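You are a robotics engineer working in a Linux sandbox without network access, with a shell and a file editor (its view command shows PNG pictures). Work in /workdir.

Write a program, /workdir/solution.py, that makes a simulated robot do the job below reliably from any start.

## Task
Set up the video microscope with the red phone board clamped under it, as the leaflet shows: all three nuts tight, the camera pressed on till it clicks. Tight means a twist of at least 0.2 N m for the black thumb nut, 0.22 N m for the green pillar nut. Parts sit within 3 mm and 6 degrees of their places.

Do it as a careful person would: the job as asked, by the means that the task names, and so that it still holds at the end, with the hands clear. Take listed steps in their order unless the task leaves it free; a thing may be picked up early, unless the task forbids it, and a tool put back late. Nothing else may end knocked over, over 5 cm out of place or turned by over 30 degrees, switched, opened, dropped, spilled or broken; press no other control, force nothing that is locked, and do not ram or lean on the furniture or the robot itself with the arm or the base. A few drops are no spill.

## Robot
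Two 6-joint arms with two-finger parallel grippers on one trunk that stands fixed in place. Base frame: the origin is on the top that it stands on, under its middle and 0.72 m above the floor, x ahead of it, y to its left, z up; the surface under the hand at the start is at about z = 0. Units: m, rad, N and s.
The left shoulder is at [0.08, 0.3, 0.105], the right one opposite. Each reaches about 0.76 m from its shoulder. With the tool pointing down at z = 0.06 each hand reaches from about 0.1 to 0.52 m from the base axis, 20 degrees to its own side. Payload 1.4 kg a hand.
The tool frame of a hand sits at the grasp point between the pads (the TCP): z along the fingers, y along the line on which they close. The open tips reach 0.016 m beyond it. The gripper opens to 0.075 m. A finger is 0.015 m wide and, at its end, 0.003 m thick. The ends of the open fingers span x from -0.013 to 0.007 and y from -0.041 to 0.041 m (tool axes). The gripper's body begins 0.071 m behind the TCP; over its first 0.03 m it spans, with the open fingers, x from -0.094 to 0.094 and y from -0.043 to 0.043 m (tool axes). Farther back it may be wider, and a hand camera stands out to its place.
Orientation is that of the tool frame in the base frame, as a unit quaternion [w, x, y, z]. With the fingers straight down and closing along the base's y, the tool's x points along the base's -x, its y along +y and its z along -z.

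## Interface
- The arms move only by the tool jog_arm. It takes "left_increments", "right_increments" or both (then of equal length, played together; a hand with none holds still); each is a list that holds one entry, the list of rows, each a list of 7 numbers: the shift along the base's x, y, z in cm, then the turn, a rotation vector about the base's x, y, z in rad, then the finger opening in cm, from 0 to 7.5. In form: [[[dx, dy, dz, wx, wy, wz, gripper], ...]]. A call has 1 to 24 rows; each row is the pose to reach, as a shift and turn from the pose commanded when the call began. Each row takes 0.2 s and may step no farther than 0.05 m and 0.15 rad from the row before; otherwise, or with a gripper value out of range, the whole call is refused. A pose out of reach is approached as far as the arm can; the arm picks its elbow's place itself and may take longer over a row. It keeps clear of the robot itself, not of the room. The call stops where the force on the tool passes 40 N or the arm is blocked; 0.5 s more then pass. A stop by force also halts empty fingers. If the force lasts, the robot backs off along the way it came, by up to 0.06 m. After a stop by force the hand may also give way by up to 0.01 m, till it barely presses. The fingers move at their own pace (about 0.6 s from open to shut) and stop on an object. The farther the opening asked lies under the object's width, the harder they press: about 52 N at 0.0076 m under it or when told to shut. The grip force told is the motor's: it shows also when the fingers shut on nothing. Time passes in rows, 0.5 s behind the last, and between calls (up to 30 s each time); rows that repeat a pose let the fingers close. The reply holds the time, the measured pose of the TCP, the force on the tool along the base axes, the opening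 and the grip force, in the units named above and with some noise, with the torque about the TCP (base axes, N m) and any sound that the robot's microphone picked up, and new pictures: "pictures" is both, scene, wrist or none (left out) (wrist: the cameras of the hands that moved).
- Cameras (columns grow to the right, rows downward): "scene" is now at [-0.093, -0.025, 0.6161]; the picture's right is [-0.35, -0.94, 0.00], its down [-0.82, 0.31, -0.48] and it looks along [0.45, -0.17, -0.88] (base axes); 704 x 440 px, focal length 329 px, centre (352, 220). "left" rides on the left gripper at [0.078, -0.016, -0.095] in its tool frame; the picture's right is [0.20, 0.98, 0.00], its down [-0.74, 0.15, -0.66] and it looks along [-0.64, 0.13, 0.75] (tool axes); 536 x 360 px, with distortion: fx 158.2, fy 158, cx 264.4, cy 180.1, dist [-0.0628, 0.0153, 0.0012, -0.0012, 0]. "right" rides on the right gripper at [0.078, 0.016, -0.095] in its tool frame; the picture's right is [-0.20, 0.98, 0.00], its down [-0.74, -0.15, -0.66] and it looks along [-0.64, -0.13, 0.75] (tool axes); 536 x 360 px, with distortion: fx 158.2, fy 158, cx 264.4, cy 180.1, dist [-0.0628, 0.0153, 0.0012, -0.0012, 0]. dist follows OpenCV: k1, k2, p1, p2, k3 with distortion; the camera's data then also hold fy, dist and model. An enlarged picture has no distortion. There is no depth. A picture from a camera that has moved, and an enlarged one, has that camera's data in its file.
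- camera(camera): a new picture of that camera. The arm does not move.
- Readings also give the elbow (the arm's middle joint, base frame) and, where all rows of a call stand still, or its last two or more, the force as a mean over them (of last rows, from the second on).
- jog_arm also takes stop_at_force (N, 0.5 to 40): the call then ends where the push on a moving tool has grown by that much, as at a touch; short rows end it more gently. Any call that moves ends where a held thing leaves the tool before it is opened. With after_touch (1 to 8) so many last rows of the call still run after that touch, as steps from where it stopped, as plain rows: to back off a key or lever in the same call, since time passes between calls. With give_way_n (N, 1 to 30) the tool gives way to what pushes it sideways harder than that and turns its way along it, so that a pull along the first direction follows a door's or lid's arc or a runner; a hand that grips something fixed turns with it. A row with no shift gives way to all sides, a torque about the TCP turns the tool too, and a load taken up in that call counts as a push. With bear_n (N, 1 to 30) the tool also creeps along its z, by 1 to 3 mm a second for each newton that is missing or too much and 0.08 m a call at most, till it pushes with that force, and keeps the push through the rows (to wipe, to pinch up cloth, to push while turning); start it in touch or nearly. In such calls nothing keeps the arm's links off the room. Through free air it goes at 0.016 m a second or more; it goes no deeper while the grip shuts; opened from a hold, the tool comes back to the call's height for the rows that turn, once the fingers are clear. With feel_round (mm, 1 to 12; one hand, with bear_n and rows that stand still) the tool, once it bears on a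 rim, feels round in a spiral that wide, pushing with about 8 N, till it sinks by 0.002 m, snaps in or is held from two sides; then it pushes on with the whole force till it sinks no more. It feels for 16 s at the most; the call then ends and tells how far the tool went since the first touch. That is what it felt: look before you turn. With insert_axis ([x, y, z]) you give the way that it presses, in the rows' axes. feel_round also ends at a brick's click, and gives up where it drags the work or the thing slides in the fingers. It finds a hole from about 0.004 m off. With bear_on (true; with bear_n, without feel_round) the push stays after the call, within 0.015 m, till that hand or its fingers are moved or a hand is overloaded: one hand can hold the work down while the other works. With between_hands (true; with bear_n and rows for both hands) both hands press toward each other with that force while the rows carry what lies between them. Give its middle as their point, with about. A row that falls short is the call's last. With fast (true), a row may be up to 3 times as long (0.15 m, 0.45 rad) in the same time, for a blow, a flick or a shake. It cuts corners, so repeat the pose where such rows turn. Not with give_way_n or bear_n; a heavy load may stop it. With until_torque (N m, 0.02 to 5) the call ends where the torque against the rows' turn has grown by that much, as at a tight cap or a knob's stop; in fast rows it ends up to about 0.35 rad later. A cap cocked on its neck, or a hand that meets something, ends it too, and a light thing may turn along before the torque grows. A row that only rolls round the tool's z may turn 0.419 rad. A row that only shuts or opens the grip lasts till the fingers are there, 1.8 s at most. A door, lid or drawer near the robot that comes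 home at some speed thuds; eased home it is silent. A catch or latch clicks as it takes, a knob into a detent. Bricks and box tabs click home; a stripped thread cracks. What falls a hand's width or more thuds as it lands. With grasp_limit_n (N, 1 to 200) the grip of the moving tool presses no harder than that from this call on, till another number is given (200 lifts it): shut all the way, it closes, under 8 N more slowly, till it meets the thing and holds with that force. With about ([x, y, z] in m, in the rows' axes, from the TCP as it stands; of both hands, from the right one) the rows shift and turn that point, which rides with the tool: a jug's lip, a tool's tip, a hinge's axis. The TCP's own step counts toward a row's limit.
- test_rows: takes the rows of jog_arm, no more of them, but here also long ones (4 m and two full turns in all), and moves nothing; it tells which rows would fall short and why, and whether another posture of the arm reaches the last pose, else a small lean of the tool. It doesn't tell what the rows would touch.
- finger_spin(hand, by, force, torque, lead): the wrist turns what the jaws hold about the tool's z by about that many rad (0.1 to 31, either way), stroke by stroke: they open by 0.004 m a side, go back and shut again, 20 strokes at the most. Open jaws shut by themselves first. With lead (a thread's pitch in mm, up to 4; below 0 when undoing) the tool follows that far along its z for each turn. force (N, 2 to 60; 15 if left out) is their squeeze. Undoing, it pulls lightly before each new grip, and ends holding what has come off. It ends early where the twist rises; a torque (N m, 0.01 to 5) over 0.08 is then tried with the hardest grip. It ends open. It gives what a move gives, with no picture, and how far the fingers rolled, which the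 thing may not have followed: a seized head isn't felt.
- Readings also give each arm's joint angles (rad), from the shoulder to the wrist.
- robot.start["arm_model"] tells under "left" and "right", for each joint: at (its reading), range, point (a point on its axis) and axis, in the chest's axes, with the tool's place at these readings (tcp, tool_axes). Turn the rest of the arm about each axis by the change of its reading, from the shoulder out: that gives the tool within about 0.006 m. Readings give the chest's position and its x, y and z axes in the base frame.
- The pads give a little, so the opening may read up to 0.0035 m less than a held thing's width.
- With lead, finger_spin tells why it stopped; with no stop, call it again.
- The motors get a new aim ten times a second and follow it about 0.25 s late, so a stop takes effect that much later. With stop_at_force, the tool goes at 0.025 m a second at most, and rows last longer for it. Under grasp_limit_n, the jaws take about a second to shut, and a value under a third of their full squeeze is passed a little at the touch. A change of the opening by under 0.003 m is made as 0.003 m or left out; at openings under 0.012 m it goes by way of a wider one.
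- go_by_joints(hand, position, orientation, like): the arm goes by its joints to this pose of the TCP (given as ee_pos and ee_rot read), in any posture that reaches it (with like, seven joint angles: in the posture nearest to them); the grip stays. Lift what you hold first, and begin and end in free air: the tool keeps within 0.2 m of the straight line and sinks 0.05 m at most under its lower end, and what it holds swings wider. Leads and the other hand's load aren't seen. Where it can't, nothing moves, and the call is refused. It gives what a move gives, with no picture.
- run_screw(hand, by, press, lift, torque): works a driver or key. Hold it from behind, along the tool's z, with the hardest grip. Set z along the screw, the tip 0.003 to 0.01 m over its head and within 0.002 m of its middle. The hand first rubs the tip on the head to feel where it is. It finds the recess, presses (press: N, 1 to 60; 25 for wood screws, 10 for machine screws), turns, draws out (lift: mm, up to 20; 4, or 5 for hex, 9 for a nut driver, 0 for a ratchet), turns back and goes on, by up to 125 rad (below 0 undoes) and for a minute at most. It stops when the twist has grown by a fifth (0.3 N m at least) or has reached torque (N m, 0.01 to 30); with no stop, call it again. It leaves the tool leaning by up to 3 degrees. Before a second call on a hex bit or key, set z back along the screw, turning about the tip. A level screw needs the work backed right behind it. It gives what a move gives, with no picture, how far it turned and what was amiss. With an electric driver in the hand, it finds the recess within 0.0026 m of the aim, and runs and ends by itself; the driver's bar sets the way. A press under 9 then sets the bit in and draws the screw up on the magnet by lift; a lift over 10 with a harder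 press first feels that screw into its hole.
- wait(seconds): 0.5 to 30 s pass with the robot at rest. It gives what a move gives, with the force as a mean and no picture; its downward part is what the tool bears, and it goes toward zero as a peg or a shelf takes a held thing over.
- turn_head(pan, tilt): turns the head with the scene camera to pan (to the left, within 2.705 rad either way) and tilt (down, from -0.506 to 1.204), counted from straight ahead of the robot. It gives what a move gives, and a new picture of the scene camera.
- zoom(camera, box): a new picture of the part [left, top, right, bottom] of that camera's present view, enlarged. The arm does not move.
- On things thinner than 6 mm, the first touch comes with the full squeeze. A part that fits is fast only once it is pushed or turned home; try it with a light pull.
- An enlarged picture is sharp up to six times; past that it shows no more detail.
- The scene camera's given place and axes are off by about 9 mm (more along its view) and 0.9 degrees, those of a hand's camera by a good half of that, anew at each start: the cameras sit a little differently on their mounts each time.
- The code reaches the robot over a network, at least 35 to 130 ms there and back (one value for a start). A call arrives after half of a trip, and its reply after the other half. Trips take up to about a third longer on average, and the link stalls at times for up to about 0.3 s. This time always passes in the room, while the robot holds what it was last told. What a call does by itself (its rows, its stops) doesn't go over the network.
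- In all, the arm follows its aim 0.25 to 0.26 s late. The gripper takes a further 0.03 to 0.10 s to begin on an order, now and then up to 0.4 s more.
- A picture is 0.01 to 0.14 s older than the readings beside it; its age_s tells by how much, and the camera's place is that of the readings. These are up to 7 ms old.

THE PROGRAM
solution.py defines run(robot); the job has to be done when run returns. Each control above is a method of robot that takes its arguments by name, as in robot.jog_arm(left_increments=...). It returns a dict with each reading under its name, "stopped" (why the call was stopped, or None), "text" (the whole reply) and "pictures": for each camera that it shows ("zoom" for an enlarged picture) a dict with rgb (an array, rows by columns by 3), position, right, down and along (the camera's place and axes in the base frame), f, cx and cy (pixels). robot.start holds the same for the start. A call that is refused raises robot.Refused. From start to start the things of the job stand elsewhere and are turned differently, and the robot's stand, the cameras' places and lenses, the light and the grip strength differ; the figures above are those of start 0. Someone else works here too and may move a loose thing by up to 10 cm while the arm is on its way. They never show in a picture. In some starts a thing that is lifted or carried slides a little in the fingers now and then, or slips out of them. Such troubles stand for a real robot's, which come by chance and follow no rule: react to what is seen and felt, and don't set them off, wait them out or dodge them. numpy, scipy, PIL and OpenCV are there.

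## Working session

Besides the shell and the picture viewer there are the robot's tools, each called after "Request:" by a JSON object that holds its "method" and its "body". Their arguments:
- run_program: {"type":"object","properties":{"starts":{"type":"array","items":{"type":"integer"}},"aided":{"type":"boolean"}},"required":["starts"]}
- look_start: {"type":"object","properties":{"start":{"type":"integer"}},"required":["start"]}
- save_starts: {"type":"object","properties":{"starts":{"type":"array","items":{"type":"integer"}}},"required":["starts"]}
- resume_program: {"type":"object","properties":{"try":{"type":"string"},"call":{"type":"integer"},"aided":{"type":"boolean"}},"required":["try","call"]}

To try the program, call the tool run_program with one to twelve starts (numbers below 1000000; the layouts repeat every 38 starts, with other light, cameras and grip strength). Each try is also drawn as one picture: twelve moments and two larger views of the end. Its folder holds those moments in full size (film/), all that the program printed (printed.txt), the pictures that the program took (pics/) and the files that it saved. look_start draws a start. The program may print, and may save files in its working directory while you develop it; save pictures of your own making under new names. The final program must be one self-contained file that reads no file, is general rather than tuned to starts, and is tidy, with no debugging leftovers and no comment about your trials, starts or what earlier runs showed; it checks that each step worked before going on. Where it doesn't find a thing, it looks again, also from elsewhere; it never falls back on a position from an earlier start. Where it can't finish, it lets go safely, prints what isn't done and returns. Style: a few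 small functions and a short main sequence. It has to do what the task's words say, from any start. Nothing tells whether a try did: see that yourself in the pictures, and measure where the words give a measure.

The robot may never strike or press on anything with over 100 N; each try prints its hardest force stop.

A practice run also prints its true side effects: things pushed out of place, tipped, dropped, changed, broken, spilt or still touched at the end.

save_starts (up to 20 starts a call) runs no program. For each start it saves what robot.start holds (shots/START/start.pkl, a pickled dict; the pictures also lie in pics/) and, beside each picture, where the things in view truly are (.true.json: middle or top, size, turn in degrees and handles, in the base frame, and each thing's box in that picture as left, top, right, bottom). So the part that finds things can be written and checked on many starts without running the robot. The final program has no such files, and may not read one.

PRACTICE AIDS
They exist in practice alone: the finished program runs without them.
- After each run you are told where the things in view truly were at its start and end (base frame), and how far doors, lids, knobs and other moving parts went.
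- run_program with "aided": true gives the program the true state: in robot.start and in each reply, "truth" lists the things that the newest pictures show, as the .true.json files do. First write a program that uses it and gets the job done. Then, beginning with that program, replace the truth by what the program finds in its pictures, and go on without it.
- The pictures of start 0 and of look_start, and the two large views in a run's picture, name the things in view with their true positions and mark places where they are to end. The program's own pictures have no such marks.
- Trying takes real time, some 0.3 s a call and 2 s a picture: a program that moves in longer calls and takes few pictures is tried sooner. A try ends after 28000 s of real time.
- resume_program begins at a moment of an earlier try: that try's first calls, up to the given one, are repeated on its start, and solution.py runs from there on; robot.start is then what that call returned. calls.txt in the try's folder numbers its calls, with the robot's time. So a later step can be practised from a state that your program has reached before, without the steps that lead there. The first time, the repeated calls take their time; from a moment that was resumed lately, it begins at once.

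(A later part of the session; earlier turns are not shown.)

```bash
cd /workdir && cat dev/src/85_skills.py dev/src/90_main.py
```

```text
# ---------------------------------------------------------------- picking and placing

THREAD = 6.5                                      # how high over its seat a nut meets the thread
NUDGED = spread((12, 12, 0.3), (0.003, 0.003, 0.2))


def in_hand(part, slide, across=0.4):
    """The doubt about a held part that may have slid that far between the fingers, mostly downward."""
    carry, down = lever(part.local[:3, 3]), np.r_[part.parent.T[2, :3] * (slide, 0, slide), 0, 0, 0]
    return carry @ (spread((across * slide, 0.1, across * slide), (0.004, 0.025 * slide, 0.004)) + np.outer(down, down)) @ carry.T


def over(part, goal, height):
    """The tool's pose that holds the part that high over its goal."""
    T = lifted(goal, height)
    return part.parent.eased(T @ inv(part.local), T[:3, 3]) if height > part.seat.snug + 4 else T @ inv(part.local)


def look_at_held(bench, part, camera, marks=(), points=None):
    return bench.look(camera, [*marks, part], in_hand(part, 8.0, 0.6), points)


def take_hold(plan):
    """Shuts the fingers on the part, which centres it between them."""
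    part, arm = plan.part, plan.arm
    arm.grip(0, plan.pinch.squeeze)
    if abs(arm.width + 1.5 - plan.pinch.width) > 3.5 + 10 * abs(plan.skew):
        raise Trouble(f'the fingers did not shut on the {part.name}')
    x, _, z, _, pitch, _ = gap(pose(), inv(part.T @ plan.approach) @ arm.T)
    part.put(arm, arm.T @ inv(plan.grasp @ pose((x, 0, z), ry(pitch))), spread(0, 0))
    part.loosen(in_hand(part, 0.5, 1.2 + 15 * abs(plan.skew)))
    arm.held, arm.held_width, arm.clicked = part, arm.width, False


def fetch(bench, plan):
    """Goes to the part, makes sure of it from close by, and takes hold of it."""
    part, arm = plan.part, plan.arm
    part.local = part.local @ plan.pick_turn
    part.origin = part.T
    bench.travel(arm, ik(arm.hand, backed(part.T @ plan.approach, STANDOFF)), plan.opening)
    for distance in (14, 0):
        part.loosen(spread((1, 1, 0), (0, 0, 0.02)))
        part.found = bool(bench.look(arm.camera, [part], NUDGED))
        if not part.found or norm(gap(part.origin @ plan.grasp, part.T @ plan.grasp)[:3]) > 12:
            raise Trouble(f'the {part.name} is not where it was')
        arm.settle(backed(part.T @ plan.approach, distance), np.array([1.5, 1.5, 0.8]) + distance)
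    part.origin = part.T
    take_hold(plan)


def lift(bench, plan):
    """Raises the held part clear of the table, or of its guide, and looks how it hangs."""
    part, arm = plan.part, plan.arm
    rise = part.seat.entry + 14 - part.miss[2] if part.near_seat else STANDOFF + part.rest - part.T[2, 3]
    while rise > 0 and arm.solve(lifted(arm.aimed, rise)) is None:
        rise -= 2
    arm.line(lifted(arm.aimed, max(rise, 0)), 8.0)
    part.loosen(in_hand(part, 0.6))
    for camera in (arm.camera, bench.head):
        look_at_held(bench, part, camera)


def watch(bench, plan):
    """Looks at the held part and what it is to go on, from the hand and from the head."""
    part, arm, stand = plan.part, plan.arm, bench.stand
    stand.loosen(spread((0.1, 0.1, 0), (0, 0, 0.001)))
    if not (bench.look(arm.camera, [stand], NUDGED / 4) or bench.look(bench.head, [stand], NUDGED)):
        stand.found = False
        raise Trouble('the stand is not where it was')
    spot = part.seat.T[:3, 3] + UP * part.seat.entry
    marks = [t for t in bench.things if t is stand or t.seated and t.shape.distance(apply(inv(t.T), spot[None]))[0] < 45]
    near = np.r_[part.corners, spot + np.array([(x, y, -min(spot[2] - 10, 45)) for x in (-20, 20) for y in (-20, 20)])]
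    part.loosen(in_hand(part, 0.5))
    for camera in (arm.camera, bench.head):
        look_at_held(bench, part, camera, marks, near)


def allow_for_slide(bench, plan):
    """Makes sure that the hand has room at the seat with the part as it now hangs."""
    actual = replace(plan, grasp=inv(plan.part.local))
    if norm(gap(plan.grasp, actual.grasp) * (1, 1, 1, 50, 50, 50)) > 6:
        cost, plan.drop = seat_cost(bench, actual, plan.goal)
        if cost == np.inf:
            raise Trouble(f'the {plan.part.name} has slid too far in the fingers')


def carry(bench, plan):
    """Brings the held part close over its seat."""
    part, arm, entry = plan.part, plan.arm, plan.part.seat.entry
    allow_for_slide(bench, plan)
    stops = [ik(arm.hand, over(part, plan.goal, entry + rise)) for rise in (26, 20, 14, 8)]
    stops = [q for q in stops if q is not None and arm.nimble(q)]
    if not stops:
        raise Trouble(f'the {part.name} cannot be held over its place')
    bench.travel(arm, stops[0])
    watch(bench, plan)
    allow_for_slide(bench, plan)
    arm.settle(over(part, plan.goal, entry + 6), 1.5)
    watch(bench, plan)


def wiggle(bench, plan, T, size, depth, hopping=False):
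    """Rubs the held part round about the tool pose T, pressing lightly so that it drops into its guide, and lets it sink."""
    arm, axis, path = plan.arm, pose(apply(T, plan.part.local[:3, 3])), []
    way, twist = bench.chance.uniform(0, 2 * PI), (0.015 if size > 2 else 0.04) * (plan.part.symmetry < ROUND)
    for k in range(18):
        reach = size * math.sin(1.26 * k) * (not hopping)
        shift = pose(reach * rz(way + 0.29 * k)[:, 0] - 1.5 * UP, rz(twist * math.sin(0.9 * k)))
        hop = hopping * size / 400 * bench.chance.choice((-1, 1), 6) * bench.chance.uniform(0.6, 1.3, 6)
        path.append(arm.pushing(axis @ shift @ inv(axis) @ T, axis[:3, 3], 0.7) + hop)
    arm.send(arm.along(T, 2.5) + path + arm.along(lifted(T, -depth), 1.6, start=lifted(T, -3)))


def resting_height(plan):
    """How high over its seat the part is when the hand can take it no lower."""
    part, seat = plan.part, plan.part.seat
    tips = apply(inv(part.local), fingers(round(plan.arm.width)).corners)[:, 2].min()
    return THREAD if seat.twist else 3.0 if seat.click else max(plan.drop, -tips)


def enter(bench, plan):
    """Gets the part into its guide. Where it catches, it is raised and tried again close by."""
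    part, arm, level = plan.part, plan.arm, plan.part.seat.snug
    for attempt in range(20):
        goal = pose(0.6 * math.sqrt(attempt) * rz(2.4 * attempt)[:, 0]) @ plan.goal
        arm.settle(over(part, goal, level + 4), np.array([1.2, 1.2, 2.0]))
        end = min(resting_height(plan), level)
        wiggle(bench, plan, over(part, goal, level), 4.0, min(7, level - end + 4), (attempt + (part.symmetry == ROUND)) % 2)
        if part.miss[2] < max(level - 3.2, end + 1.5 + attempt / 20):
            return
        arm.line(lifted(arm.T, level + 6 - part.miss[2]), 4.0)
        if part.seat.twist and part.miss[2] < level - 1.5:
            return arm.relax()
        if attempt % 3 == 1:
            watch(bench, plan)
    raise Trouble(f'the {part.name} does not go onto its guide')


def slide(bench, plan):
    """Follows the guide down. Where the part sticks, it is rocked and held more loosely."""
    part, arm, stuck = plan.part, plan.arm, 0
    while (way := part.miss[2] - resting_height(plan)) > 1.8 and stuck < 4:
        before = part.miss[2]
        arm.line(lifted(arm.T, -min(way + 3, 10)), 2.0)
        if before - part.miss[2] < min(way - 1.8, 4):
            stuck += 1
            if part.seat.let_go and part.symmetry > 1:
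                arm.grip(0, 4)
            wiggle(bench, plan, arm.T, 1.0, 4)
    if way > max(part.seat.let_go - plan.drop, 4):
        raise Trouble(f'the {part.name} does not go down')
    plan.drop = max(part.miss[2], 0) * bool(part.seat.let_go)


def screw_down(plan):
    """Turns a nut clockwise, stroke by stroke, till three strokes running have ended against its twist."""
    part, arm, goal, tight = plan.part, plan.arm, plan.goal, 0
    shares = np.linspace(0, 1, int(plan.sweep / 0.13) + 2)
    arc = [ik(arm.hand, lifted(goal, 0.5 - 2 * share) @ pose(R=rz(-plan.sweep * share)) @ plan.grasp) for share in shares]
    for _ in range(int(2.5 * THREAD * 2 * PI / plan.sweep)):
        arm.opening = plan.pinch.width + 9
        reached = np.argmin([norm(q - arm.q) for q in arc])
        arm.send([arm.target, *joint_steps(arm.hand, arm.q, arc[reached], 10.0, 0.1)[1:-1], *arc[reached::-1]])
        arm.opening = 0
        try:
            arm.send([arm.target, *arc[1:]], until_torque=part.seat.twist + 0.1)
            tight = 0
        except Stopped as stop:
            tight = tight + 1 if 'torque' in str(stop) else 0
        part.put(arm, lifted(goal, THREAD / 2), spread(1.0, 0.01))
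        if tight == 3:
            part.loose = False
            return
    raise Trouble(f'the {part.name} does not come tight')


def press_on(plan):
    """Pushes the part straight down, harder and harder, till it clicks."""
    part, arm = plan.part, plan.arm
    for force in range(4, 39, 2):
        T = over(part, plan.goal, part.miss[2])
        arm.send(joint_steps(arm.hand, arm.target, arm.pushing(T, part.middle, force), 8.0, 0.05)[1:])
        if arm.clicked:
            return
    raise Trouble(f'the {part.name} does not click')


def let_go(plan, host):
    """Opens the fingers and draws them back."""
    part, arm = plan.part, plan.arm
    arm.relax()
    arm.held = None
    part.attach(host)
    part.loose &= not (part.seat.click and arm.clicked)
    arm.grip(plan.pinch.width + 8)
    arm.line(backed(arm.aimed, STANDOFF), 8.0)


def touchdown(bench, plan):
    """The tool's pose at which the part as it now hangs meets the table at its stopover, level if that can be done."""
    part, goal = plan.part, plan.stopover @ plan.seat_turn
    level = pick_cost(bench, replace(plan, grasp=inv(part.local), skew=0), goal, [part]) < np.inf
    tool = goal @ (inv(part.local) if level else plan.grasp)
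    return lifted(tool, goal[2, 3] - apply(tool @ part.local, part.shape.corners)[:, 2].min())


def set_down(bench, plan):
    """Carries the held part to its stopover and leaves it there."""
    part, arm = plan.part, plan.arm
    bench.travel(arm, ik(arm.hand, lifted(touchdown(bench, plan), STANDOFF)))
    look_at_held(bench, part, arm.camera)
    tool = touchdown(bench, plan)
    arm.settle(lifted(tool, 6), 2.5)
    arm.line(lifted(tool, -4), 2.0)
    part.rest = plan.stopover[2, 3]
    let_go(plan, None)
    part.put(None, pose((*part.T[:2, 3], part.rest), rz(yaw_of(part.T))), spread((2, 2, 0.1), (0.001, 0.001, 0.04)))


def vantages(bench, arm, point):
    """Leaves the hand where it is, then takes it out of the way, then to other places from which it sees the point."""
    yield
    bench.park(arm)
    yield
    for q in outlooks(bench, arm, point)[:9:4]:
        bench.travel(arm, q)
        yield


def check(bench, plan):
    """Looks whether the part sits on its seat, from elsewhere too if it does not show at once or seems to be off."""
    part, seat, doubts = plan.part, plan.part.seat, 0
    slack = spread((2, 2, 1 + max(plan.drop / 2, min(seat.entry, 25) / 3)), 0.05)
    for _ in vantages(bench, plan.arm, apply(plan.goal, part.shape.middle)):
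        part.put(seat.host, plan.goal, spread((0.7, 0.7, 1.2), 0.02))
        part.found = any([part in bench.look(camera, [seat.host, part], slack) for camera in (plan.arm.camera, bench.head)])
        miss = gap(plan.goal, part.T)
        home = part.found and norm(miss[:3]) < 2.5 and norm(miss[3:]) < 0.08
        doubts += part.found and not home
        if home or doubts == 2:
            break
    part.loose |= bool(seat.twist) and not home
    part.seated = home and not part.loose


def tamp(bench, plan):
    """Rubs a flat part that rides on its guides into them, with the shut fingertips."""
    part, arm = plan.part, plan.arm
    for _ in range(4):
        miss = gap(plan.goal, part.T)
        if not part.found or not 1 < norm(miss * (1.2, 1.2, 0.5, 30, 30, 50)) < 9:
            return
        touch = lifted(plan.grasp, plan.pinch.high + 0.8 - plan.pinch.low)
        bench.travel(arm, ik(arm.hand, backed(part.T @ touch, STANDOFF)), 0.0)
        bench.look(arm.camera, [bench.stand, part])
        arm.settle(lifted(part.T @ touch, 4), 1.5)
        arm.line(lifted(part.T @ touch, -3), 2.0)
        part.attach(arm)
        wiggle(bench, plan, lifted(plan.goal @ touch, -2), 4.5, 3)
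        arm.line(lifted(arm.T, 6), 2.0)
        arm.line(backed(arm.aimed, STANDOFF), 8.0)
        check(bench, plan)
# ---------------------------------------------------------------- the job

def deliver(bench, plan):
    """Brings the held part to its seat, fastens it and lets go."""
    part = plan.part
    if not (part.loose and part.engaged):
        lift(bench, plan)
        carry(bench, plan)
        enter(bench, plan)
        slide(bench, plan)
    if part.seat.twist:
        screw_down(plan)
    if part.seat.click:
        press_on(plan)
    let_go(plan, part.seat.host)
    check(bench, plan)
    if part.shape in (CRADLE, BOARD):
        tamp(bench, plan)


def advance(bench, part):
    """Takes the part to its seat or, if it lies badly for that, it or another to a handier place."""
    for thing in (bench.stand, *bench.parts):
        if not thing.found and (thing.mapped or thing in (bench.stand, part) or part.shape is BRACKET):
            find_again(bench, thing)
    bench.plan = plan = choose(bench, part)
    fetch(bench, plan)
    if plan.stopover is None:
        deliver(bench, plan)
    else:
        lift(bench, plan)
        set_down(bench, plan)


def withdraw(bench, arm):
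    """Raises an empty hand over the loose things, as far as there is room."""
    path, room = [], min(bench.clearance(arm, [arm.q], arm.width)[0], 10) - 1
    for rise in np.arange(10, 125 - arm.T[2, 3], 10):
        q = arm.solve(lifted(arm.aimed, rise))
        if q is None or bench.clearance(arm, [q], arm.width)[0] < room:
            break
        path.append(q)
    arm.send(path)


def recover(bench, plan):
    """Frees the hand after something went wrong."""
    part, arm = plan.part, plan.arm
    if arm.held and part.engaged and plan.stopover is None:
        plan.drop = max(part.miss[2], 0)
        let_go(plan, part.seat.host)
        check(bench, plan)
    elif arm.held:
        lift(bench, plan)
        spots = [part.origin] if part.shape is BOARD else free_spots(bench, part)
        set_down(bench, min((setting_down(bench, [plan], T) for T in spots), key=lambda way: way.cost))
    else:
        if arm.width < plan.pinch.width + 6:
            arm.grip(plan.opening)
        if part.near_seat and plan.stopover is None:
            check(bench, plan)
        elif not part.found:
            withdraw(bench, arm)


def install(bench, part):
    """Brings one part to its seat, beginning anew whenever something goes wrong."""
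    unfinished = None
    for _ in range(14):
        try:
            if unfinished:
                recover(bench, unfinished)
            bench.plan = unfinished = None
            if not part.seated:
                advance(bench, part)
        except Trouble as trouble:
            print(f'{trouble}; trying again')
            unfinished = bench.plan
            if unfinished:
                unfinished.part.failed.append(unfinished)
        if part.seated and not unfinished:
            return
    raise Hopeless(f'the {part.name} could not be put in its place')


def finish(bench):
    """Lays down what is still held and takes both hands clear."""
    for arm in bench.arms:
        try:
            if arm.held:
                recover(bench, bench.plan)
            bench.park(arm)
        except Trouble as trouble:
            print(f'The {arm.hand} hand is not clear: {trouble}')


def run(robot):
    bench = Bench(robot)
    add_kit(bench)
    try:
        for arm in bench.arms:
            rise(arm)
        survey_table(bench)
        if not bench.stand.found:
            find_again(bench, bench.stand)
        calibrate(bench)
        for part in bench.parts:
            install(bench, part)
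    except (Trouble, Hopeless) as trouble:
        print(f'Stopped: {trouble}. Not in place:', ', '.join(part.name for part in bench.parts if not part.seated))
    finish(bench)
```

```bash
cd /workdir && cat dev/src/70_plan.py dev/src/80_survey.py
```

```text
# ---------------------------------------------------------------- choosing a hand and a grasp

TILTS = np.radians([-60, -50, -40, -30, -20, -10, 0, 10, 20, 30, 40, 45, 50, 55, 60, 70])
PAD = np.array([(x, 0, z) for x in np.linspace(-7, 7, 8) for z in np.linspace(-8, TIP, 17)])
STANDOFF = 32.0                                   # how far the hand stays back before and after a grasp


@dataclass(frozen=True)
class Pinch:
    """Where a part can be held: between faces that far apart across a level direction, with the tips down to low."""
    width: float
    low: float
    high: float
    across: float = 0.0
    at: tuple = (0.0, 0.0)
    cost: float = 0.0
    squeeze: float = FULL_SQUEEZE

    def tool(self, side, tilt):
        """The tool's pose in the part's frame; its fingers lean by tilt about the line on which they close."""
        R = rz(self.across + side * PI / 2) @ ry(PI - tilt)
        pad = PAD @ R.T
        bottom = pad[:, 2].min()
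        middle = pad[pad[:, 2] - bottom < self.high - self.low].mean(0)
        return pose((self.at[0] - middle[0], self.at[1] - middle[1], self.low - bottom), R)


@dataclass
class Seat:
    """Where a part belongs on a host. It meets its guide entry mm higher, fits it closely from snug mm, and may be let go below let_go mm."""
    host: Thing
    local: np.ndarray
    entry: float
    snug: float
    let_go: float = 0.0
    twist: float = 0.0
    click: bool = False

    @property
    def T(self):
        return self.host.T @ self.local


class Part(Thing):
    def __init__(self, belief, name, shape, symmetry, pinches, seat, rest=0.0):
        super().__init__(belief, name, shape, symmetry, rest)
        self.pinches, self.seat, self.loose = pinches, seat, bool(seat.twist or seat.click)
        self.failed, self.origin, self.in_reach = [], None, False

    @property
    def miss(self):
        """Its offset from its seat."""
        return self.T[:3, 3] - self.seat.T[:3, 3]

    @property
    def near_seat(self):
        return (self.seat.host.seated or self.seat.host.shape is STAND) and norm(self.miss[:2]) < 12 and self.miss[2] > -6

    @property
    def engaged(self):
        """Whether it is well on its guide."""
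        return self.near_seat and norm(self.miss[:2]) < 5 and self.miss[2] < self.seat.snug - 3.2


@dataclass
class Plan:
    """One move of a part, from where it lies to its seat or to a stopover."""
    part: Part
    arm: Arm
    pinch: Pinch
    grasp: np.ndarray                             # the tool's pose in the part's frame
    cost: float
    skew: float = 0.0                             # by how much the closing fingers have to turn the part
    pick_turn: np.ndarray = None                  # which of the part's like sides faces the hand, where it lies
    seat_turn: np.ndarray = None                  # and on its seat
    drop: float = 0.0                             # how far above the seat the hand has to let go
    sweep: float = 0.0                            # how far it can turn a nut clockwise from there
    stopover: np.ndarray = None                   # where on the table the part is to go instead

    @property
    def approach(self):
        """The tool's pose in the part's frame before the fingers close."""
        pivot = pose((*self.pinch.at, 0))
        return pivot @ pose(R=rz(self.skew)) @ inv(pivot) @ self.grasp

    @property
    def opening(self):
        return min(self.pinch.width + 13 + 50 * abs(self.skew), WIDE_OPEN)

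    @property
    def goal(self):
        return self.part.seat.T @ self.seat_turn

    def like(self, other):
        return self.arm is other.arm and self.pinch is other.pinch and norm(gap(self.grasp, other.grasp)[3:]) < 0.2


def backed(T, distance):
    return T @ pose((0, 0, -distance))


def strain(bench, arm, poses, opening, without=()):
    """A cost for taking the tool through these poses; infinite if it can't be done."""
    path = [arm.solve(T) for T in poses]
    if any(q is None for q in path):
        return np.inf
    room = bench.clearance(arm, [ik(arm.hand, lifted(T, 2.0)) if T[2, 3] < 60 else q for T, q in zip(poses, path)], opening, without=without).min()
    leeway, stretch = min(arm.leeway(q) for q in path), min(q[2] for q in path)
    if room < 0.5:
        return np.inf
    return max(0, 1 - room / 6) + max(0, 1 - leeway / 0.15) + max(0, 0.9 - stretch) + 0.2 * abs(path[0][4]) + 0.05 * abs(path[0][5])


def pick_cost(bench, plan, T, without=()):
    """A cost for taking the part from that pose, or for setting it down there."""
    tool = T @ plan.approach
    return strain(bench, plan.arm, [tool, backed(tool, STANDOFF / 2), backed(tool, STANDOFF), lifted(tool, STANDOFF)], plan.opening, without)


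def seat_cost(bench, plan, T):
    """A cost for setting the part down at T from above, and the height at which it has to be let go."""
    seat, tool, opening = plan.part.seat, lifted(T @ plan.grasp, max(-plan.pinch.low, 0)), plan.pinch.width + 8
    hover = [plan.arm.eased(lifted(tool, height), T[:3, 3] + UP * height) for height in (seat.entry + 6, seat.entry + 14)]
    entering = strain(bench, plan.arm, [lifted(tool, seat.snug + 4), *hover], opening, [plan.part])
    for drop in np.arange(0, seat.let_go + 0.1, 12) if entering < np.inf else ():
        low = lifted(tool, drop)
        cost = strain(bench, plan.arm, [low, backed(low, STANDOFF), lifted(tool, (drop + seat.entry) / 2)], opening, [plan.part])
        if cost < np.inf:
            return max(entering, cost) + 0.012 * drop, drop
    return np.inf, 0.0


def cheapest(plans):
    return sorted((plan for plan in plans if plan.cost < np.inf), key=lambda plan: plan.cost)


def grasps(bench, part):
    """Ways to hold the part; upright ones are liked better, and those that went wrong before less."""
    plans = [Plan(part, arm, pinch, pinch.tool(side, tilt), pinch.cost + (0.5 * tilt if tilt > 0 else -2 * tilt))
             for arm, pinch, side, tilt in product(bench.arms, part.pinches, (1, -1)[:1 + part.symmetry % 2], TILTS)]
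    return cheapest(replace(plan, cost=plan.cost + 0.6 * sum(map(plan.like, part.failed))) for plan in plans)


def seatings(bench, part):
    """All ways to hold the part that let a hand set it on its seat."""
    plans = grasps(bench, part)
    for plan in plans:
        costs, drops = np.array([seat_cost(bench, plan, part.seat.T @ turn) for turn in part.turns()]).T
        best, cost = costs.argmin(), costs.min()
        if part.seat.twist:
            cost, best, steps = min((costs[np.arange(k - n, k + 1)].mean() + 4 / n, k, n) for k in range(ROUND) for n in range(2, 9))
            plan.sweep = steps * 2 * PI / ROUND
        plan.seat_turn, plan.drop = part.turns()[best], drops[best]
        plan.cost += cost
    return cheapest(plans)


def picks(bench, plans, count=1, without=()):
    """The best few of these plans for their part as it lies."""
    best = []
    for plan in plans:
        if len(best) == count and plan.cost > best[-1].cost:
            break
        part, ways = plan.part, []
        for skew in (0, 0.25, -0.25, 0.45, -0.45)[:1 if part.symmetry == ROUND else 3 if part.rest else 5]:
            if not ways:
                skewed = [replace(plan, skew=skew, pick_turn=turn, cost=plan.cost + 6 * abs(skew)) for turn in part.turns()]
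                ways = cheapest(replace(way, cost=way.cost + pick_cost(bench, way, part.T @ way.pick_turn, without)) for way in skewed)
        best = cheapest(best + ways[:1])[:count]
    return best


@contextmanager
def foreseen(bench, part):
    """The bench as it will be when the part's turn has come."""
    earlier = {other: (other.parent, other.local, other.found) for other in bench.parts[:bench.parts.index(part)] if not other.seated}
    for other in earlier:
        other.parent, other.local, other.found = other.seat.host, other.seat.local, True
    yield
    for other, state in earlier.items():
        other.parent, other.local, other.found = state


def free_spots(bench, part):
    """Poses for the part on open table, the handiest first."""
    grid = np.stack(np.meshgrid(np.arange(0, 640, 10), np.arange(-600, 600, 10), 10.0, indexing='ij'), -1).reshape(-1, 3)
    fixed = bench.scene(part) + [(FOOT_ZONE, arm.foot) for arm in bench.arms] + [MAST]
    room = np.min([bench.clutter.distance(grid)] + [shape.distance(apply(inv(T), grid)) for shape, T in fixed], 0).reshape(64, 120)
    places, spots = grid[(np.abs(grid[:, 0] - 320) < 200) & (np.abs(grid[:, 1]) < 480)] * (1, 1, 0), []
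    for turn in np.arange(0, 2 * PI / part.symmetry - 0.01, PI / 6):
        T = pose(R=rz(turn)) @ pose(-part.shape.middle * (1, 1, 0))
        cells = np.round((places[:, None] + apply(T, part.shape.sketch) - grid[0]) / 10).astype(int)
        least = room[cells[..., 0], cells[..., 1]].min(1)
        merit = np.where(least > 17, np.minimum(least, 50) - 0.06 * np.linalg.norm(places - (280, 0, 0), axis=1), -np.inf)
        for _ in range(16):
            best = merit.argmax()
            spots.append((merit[best], pose(places[best]) @ T))
            merit[np.linalg.norm(places - places[best], axis=1) < 70] = -np.inf
    return [T for merit, T in sorted(spots, key=lambda spot: -spot[0]) if merit > -np.inf]


def setting_down(bench, plans, T):
    """The best of these plans for setting their part down at T."""
    part = plans[0].part
    ways = [replace(plan, skew=0, seat_turn=turn) for plan in plans for turn in part.turns()[::max(part.symmetry // 8, 1)]]
    cost, k = min((way.cost + pick_cost(bench, way, T @ way.seat_turn, [part]), k) for k, way in enumerate(ways))
    return replace(ways[k], cost=cost, skew=plans[k * len(plans) // len(ways)].skew, stopover=T)


def stopover(bench, part, most=np.inf):
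    """A plan to move the part to a place from which it can be seated for less than most, or else to any handy place."""
    holds = grasps(bench, part)
    firsts = cheapest(way for arm in bench.arms for way in picks(bench, [plan for plan in holds if plan.arm is arm], 6))
    spots, best = free_spots(bench, part) if firsts else [], None
    with foreseen(bench, part):
        plans = seatings(bench, part)
        plans = [plan for arm in bench.arms for plan in [p for p in plans if p.arm is arm][:4]]
        onward = [min(setting_down(bench, plans, T).cost if plans else 9, 9) + k / len(spots) / 2 for k, T in enumerate(spots)]
    for k in np.argsort(onward):
        if onward[k] < most and norm(gap(part.T, spots[k]) * (1, 1, 1, 0, 0, 100 / part.symmetry)) > 40:
            first = setting_down(bench, firsts, spots[k])
            if onward[k] + first.cost / 3 < most:
                most, best = onward[k] + first.cost / 3, first
    return best


def hindrances(bench, part):
    """The fewest loose parts that have to go before a hand can get at this one."""
    others = [other for other in bench.parts if other.found and not other.seated and other is not part and other.shape is not BOARD]
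    others = sorted((other for other in others if norm(other.middle - part.middle) < 300), key=lambda other: -other.shape.radius)
    for other in list(others):
        if picks(bench, grasps(bench, part), without=[o for o in others if o is not other]):
            others.remove(other)
    return others if picks(bench, grasps(bench, part), without=others) else []


def way_out(bench, part, depth=2):
    """A plan to move the part aside or, if it is hemmed in, one that is in its way."""
    plan = None if part.shape is BOARD else stopover(bench, part)
    for other in hindrances(bench, part) if depth and not plan else ():
        plan = plan or way_out(bench, other, depth - 1)
    return plan


def shut_in(bench, part):
    """Whether the part will be much harder to get at when its turn has come than it is now."""
    now = picks(bench, grasps(bench, part))
    with foreseen(bench, part):
        then = picks(bench, grasps(bench, part))
    return bool(now) and (not then or then[0].cost > now[0].cost + 0.6)


def choose(bench, part):
    """The next move toward getting the part onto its seat."""
    for later in bench.parts[bench.parts.index(part) + 1:] if part.shape is BRACKET else ():
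        if later.found and not later.in_reach:
            later.in_reach = True
            if shut_in(bench, later) and (plan := stopover(bench, later)):
                return plan
    plans = seatings(bench, part)
    if not plans:
        raise Hopeless(f'no hand can reach the place of the {part.name}')
    if part.loose and part.engaged:
        return replace(plans[0], pick_turn=pose(R=rz(yaw_of(plans[0].goal) - yaw_of(part.T))))
    for direct in picks(bench, plans):
        awkward = direct.cost > plans[0].cost + 1.6 and part.shape is not BOARD
        return awkward and stopover(bench, part, direct.cost - 1.0) or direct
    if plan := way_out(bench, part):
        return plan
    raise Hopeless(f'no hand can take the {part.name} as it lies')


def add_kit(bench):
    """Enters the parts, in the order of the leaflet."""
    def part(name, shape, symmetry, pinches, host, place, entry, snug=None, turn=0.0, rest=0.0, **fastening):
        seat = Seat(host, pose(place, rz(turn)), entry, snug or entry, **fastening)
        return bench.add(Part(bench.belief, name, shape, symmetry, pinches, seat, rest))

    def on_pillar(name, shape, symmetry, pinches, z):
        return part(name, shape, symmetry, pinches, stand, (PILLAR_X, 0, z), PILLAR_TOP - z, 173 - z, let_go=max(155 - z, 0))

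    def by_ring(width, high):
        return [Pinch(width, 2, high, across, (-PILLAR_X, 0), 1.2) for across in np.radians([45, 67, 90, 113, 135])]

    stand = bench.stand
    cradle = part('teal cradle', CRADLE, 2, [Pinch(56, 0.6, 5, squeeze=9)], stand, (0, 0, 16), 5)
    part('red phone board', BOARD, 1, [Pinch(40, -1.5, 1.7)], cradle, (0, 0, 5), 2, rest=8)
    sides = ('left', STUD_Y, 0), ('right', -STUD_Y, PI)
    for side, y, turn in sides:
        part(f'{side} gold clamp', CLAMP, 1, [Pinch(20, 1, 8), Pinch(49, 2, 8, PI / 2, (0, -0.5), 0.3)], stand, (0, y, 22.6), STUD_TOP - 22.6, turn=turn)
    for side, y, _ in sides:
        part(f'{side} thumb nut', THUMB_NUT, ROUND, [Pinch(26.2, 5, 15)], stand, (0, y, 30.6), 13, twist=0.2)
    on_pillar('long spacer', LONG_SPACER, 4, [Pinch(30, 37, 55), Pinch(30, 10, 55)], 16)
    on_pillar('ring lamp', LAMP, 1, [Pinch(30, 4, 22, PI / 2), *by_ring(58, 16)], 71)
    on_pillar('orange spacer', SHORT_SPACER, 4, [Pinch(30, 3, 20)], 93)
    focus = on_pillar('focus arm', FOCUS_ARM, 1, [Pinch(30, 22, 40, PI / 2, (3, 0)), *by_ring(52, 18)], 113)
    bracket = on_pillar('monitor bracket', BRACKET, 1, [Pinch(30, 2, 24), *[Pinch(20.8, 2, 24, 0, (0, -y), y / 120) for y in (45, 85)]], 153)
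    part('washer', WASHER, ROUND, [Pinch(32, 0.4, 5)], stand, (PILLAR_X, 0, 177), PILLAR_TOP - 177)
    part('green nut', PILLAR_NUT, ROUND, [Pinch(34.2, 5, 15)], stand, (PILLAR_X, 0, 182), 13, twist=0.22)
    lens = part('zoom lens', LENS, ROUND, [Pinch(44, 44, 66)], focus, (-PILLAR_X, 0, -17), 35)
    part('blue camera', CAMERA, ROUND, [Pinch(44, 8, 36)], lens, (0, 0, 75.5), 10.5, click=True)
    part('monitor', MONITOR, 1, [Pinch(14, low, 78, 0, (0, y), 0.004 * abs(y)) for low in (55, 24) for y in (0, 35, -35)],
         bracket, (0, -84.3, 5), 19, rest=4)


# ---------------------------------------------------------------- getting to know the bench

SURE, DOUBTFUL = 0.42, 0.2                        # merits of a sighting


def rise(arm):
    """Takes a hand from where it starts up and back over its own foot."""
    (x, y, _), path, T = arm.T[:3, 3], [], arm.T
    for height, tilt in ((135, 0.05), (175, 0.2), (220, 0.38), (290, 0.65)):
        start, T = T, pose((x, y, height), ry(PI - tilt))
        path += arm.along(T, start=start)
    arm.send(path)
    arm.swing(PARKED)


def mark(thing, surveys):
    for survey in surveys:
        survey.camera.recall(survey.view)
        survey.explain(thing.shape, thing.T)


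def sight(bench, thing, survey):
    """The best fit of the thing in a wide view, as it would lie on the table, with its merit."""
    survey.camera.recall(survey.view)
    return *survey.find(thing.shape, pose((0, 0, thing.rest)), thing.symmetry, bench.scene(thing) + survey.bodies), survey


def adopt(bench, thing, fit, survey):
    """Takes the thing to be where the fit says; if it is new, it and its holder are entered in the first surveys."""
    survey.camera.recall(survey.view)
    thing.put(None, pose((*fit.T[:2, 3], thing.rest), rz(yaw_of(fit.T))), ON_TABLE)
    thing.found = bench.learn(survey.camera, thing, fit)
    if not thing.mapped:
        for other in bench.surveys:
            other.camera.recall(other.view)
            if other is not survey and survey in bench.surveys:
                bench.see(other.view, other.camera, thing, least=0.6)
        thing.mapped = True
        mark(thing, bench.surveys)
        if thing.rest:
            holder = bench.add(Thing(bench.belief, 'holder', HOLDER if thing.shape is MONITOR else BLOCK, 2))
            holder.put(thing, lifted(thing.T, -thing.rest), spread(0.5, 0.005))
            holder.attach(None)
            holder.found = True
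            mark(holder, bench.surveys)


def survey_table(bench):
    """Looks for the stand and all parts, the coloured and the large ones first, and maps what else stands about."""
    bench.surveys = [Survey(bench.head, bench.head.mosaic(pan, TABLE_GRID), bench.robot_bodies()) for pan in (0.5, -0.6)]
    for thing in sorted(bench.things, key=lambda t: (t is not bench.stand, np.ptp(t.shape.solids[0].colour) < 60, -t.shape.radius)):
        merit, *find = max((sight(bench, thing, survey) for survey in bench.surveys), key=lambda find: find[0])
        if merit > SURE:
            adopt(bench, thing, *find)
    bench.clutter = Clutter(bench.surveys)


def see_fingers(bench, arm):
    """Learns how the hand's camera sits from a picture of the fingers."""
    jaws = bench.jaws
    jaws.shape = fingers(round(arm.width, 1))
    jaws.put(arm, arm.T, spread(0.1, 0.001))
    return bench.see(arm.camera.zoom(jaws.corners[jaws.shape.corners[:, 2] > -50]), arm.camera, jaws, least=0.35, others=[])


def outlooks(bench, arm, point):
    """Joint angles, all in free air, at which the hand's camera has the point before it; the nearest first."""
    choices = []
    for q in bench.chance.uniform((-1.7, -0.5, 0.6, -0.2, -0.6, -1.2), (1.7, 1.0, 2.2, 1.3, 0.6, 1.2), (6000, 6)):
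        T = fk(arm.hand, q)
        x, y, z = apply(inv(T @ arm.camera.local), point)
        if 110 < T[2, 3] < 260 and T[2, 2] < -0.5 and abs(x) < 0.7 * z and abs(y) < 0.45 * z and arm.nimble(q):
            choices.append((norm((x, y, z)), q))
    choices = [q for _, q in sorted(choices, key=lambda choice: choice[0])[:150]]
    return [q for q in choices if bench.clearance(arm, [q], WIDE_OPEN)[0] > 38][:40]


def calibrate(bench):
    """Learns where the hands and cameras truly are, from unlike views of the stand and of the fingers."""
    bench.look(bench.head, [bench.stand])
    for arm in bench.arms:
        see_fingers(bench, arm)
        choices, visited = outlooks(bench, arm, bench.stand.middle), []
        for _ in choices[:4]:
            visited.append(max(choices, key=lambda q: min((norm(q - other) for other in visited), default=0)))
            bench.travel(arm, visited[-1])
            bench.look(arm.camera, [bench.stand])
            see_fingers(bench, arm)
    bench.clutter = Clutter(bench.surveys)


def in_sight(bench, arm, q, points):
    """Which of the points nothing hides from the hand's camera at those joint angles."""
    eye = (fk(arm.hand, q) @ arm.camera.local)[:3, 3]
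    return cast(bench.scene() + arm.bodies(q)[:1], eye, unit(points - eye))[0] > np.linalg.norm(points - eye, axis=1)


def peer(bench, interest):
    """A hand's view of the patch of table that is of most interest; what it shows is of no more interest after."""
    near = np.linalg.norm(TABLE_GRID[interest > 0, None] - TABLE_GRID[interest > 0], axis=2) < 70
    rows = np.flatnonzero(interest)[near[np.argmax(near @ interest[interest > 0])]]
    points, options = TABLE_GRID[rows] + 5 * UP, []
    for arm in bench.arms:
        for q in outlooks(bench, arm, points.mean(0)):
            shown = in_sight(bench, arm, q, points)
            options.append((shown @ interest[rows] / (300 + norm(fk(arm.hand, q)[:3, 3] - points.mean(0))), arm, q, shown))
    interest[rows] /= 2
    if options:
        _, arm, q, shown = max(options, key=lambda option: option[0])
        interest[rows[shown]] = 0
        bench.travel(arm, q, WIDE_OPEN)
        yield Survey(arm.camera, arm.camera.zoom(points, 50), bench.robot_bodies())


def wide_views(bench, place, interest):
    """Ever more views of the table: round that place, then all over, then into the places that stay of interest."""
    head, way = bench.head, place - bench.head.T[:3, 3]
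    near = TABLE_GRID[np.linalg.norm((TABLE_GRID - place)[:, :2], axis=1) < 150]
    for arm in bench.arms:
        if len(near) and arm.T[2, 3] < 300:
            yield Survey(arm.camera, arm.camera.zoom(near), bench.robot_bodies())
        bench.park(arm)
    for pan, points in ((math.atan2(way[1], way[0]), near), (0.7, TABLE_GRID), (-0.8, TABLE_GRID)):
        yield Survey(head, head.mosaic(pan, points), bench.robot_bodies())
    for _ in range(10):
        if interest.any():
            yield from peer(bench, interest)


def find_again(bench, thing):
    """Searches for a thing that was hidden, moved or dropped. What is hidden or doubtful gets a closer look."""
    place = thing.middle if thing.mapped else np.mean([other.middle for other in bench.things if other.found], 0)
    nearness = 1 / (1 + (np.linalg.norm((TABLE_GRID - place)[:, :2], axis=1) / (120 if thing.mapped else 400)) ** 2)
    vacant = np.min([shape.distance(apply(inv(T), TABLE_GRID + 3 * UP)) for shape, T in bench.scene() + bench.robot_bodies()], 0) > 8
    interest = nearness * vacant * (bench.clutter.distance(TABLE_GRID + 100 * UP) > 15) * (TABLE_GRID[:, 0] > 0)
    doubtful = np.zeros(len(TABLE_GRID), bool)
    for survey in wide_views(bench, place, interest):
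        for other in bench.things:
            if other.found:
                mark(other, [survey])
        merit, fit, _ = sight(bench, thing, survey)
        if merit > SURE:
            adopt(bench, thing, fit, survey)
            bench.clutter = Clutter(bench.surveys)
            return
        if survey.camera is bench.head:
            pixels = survey.view.project(TABLE_GRID)
            interest *= doubtful | ~survey.view.inside(pixels) | survey.lookup(survey.covered | survey.robot, pixels)
            if merit > DOUBTFUL:
                there = np.linalg.norm((TABLE_GRID - apply(fit.T, thing.shape.middle))[:, :2], axis=1) < 35
                doubtful, interest[there] = doubtful | there, 8 * merit * nearness[there]
    raise Trouble(f'the {thing.name} is not to be found')
```

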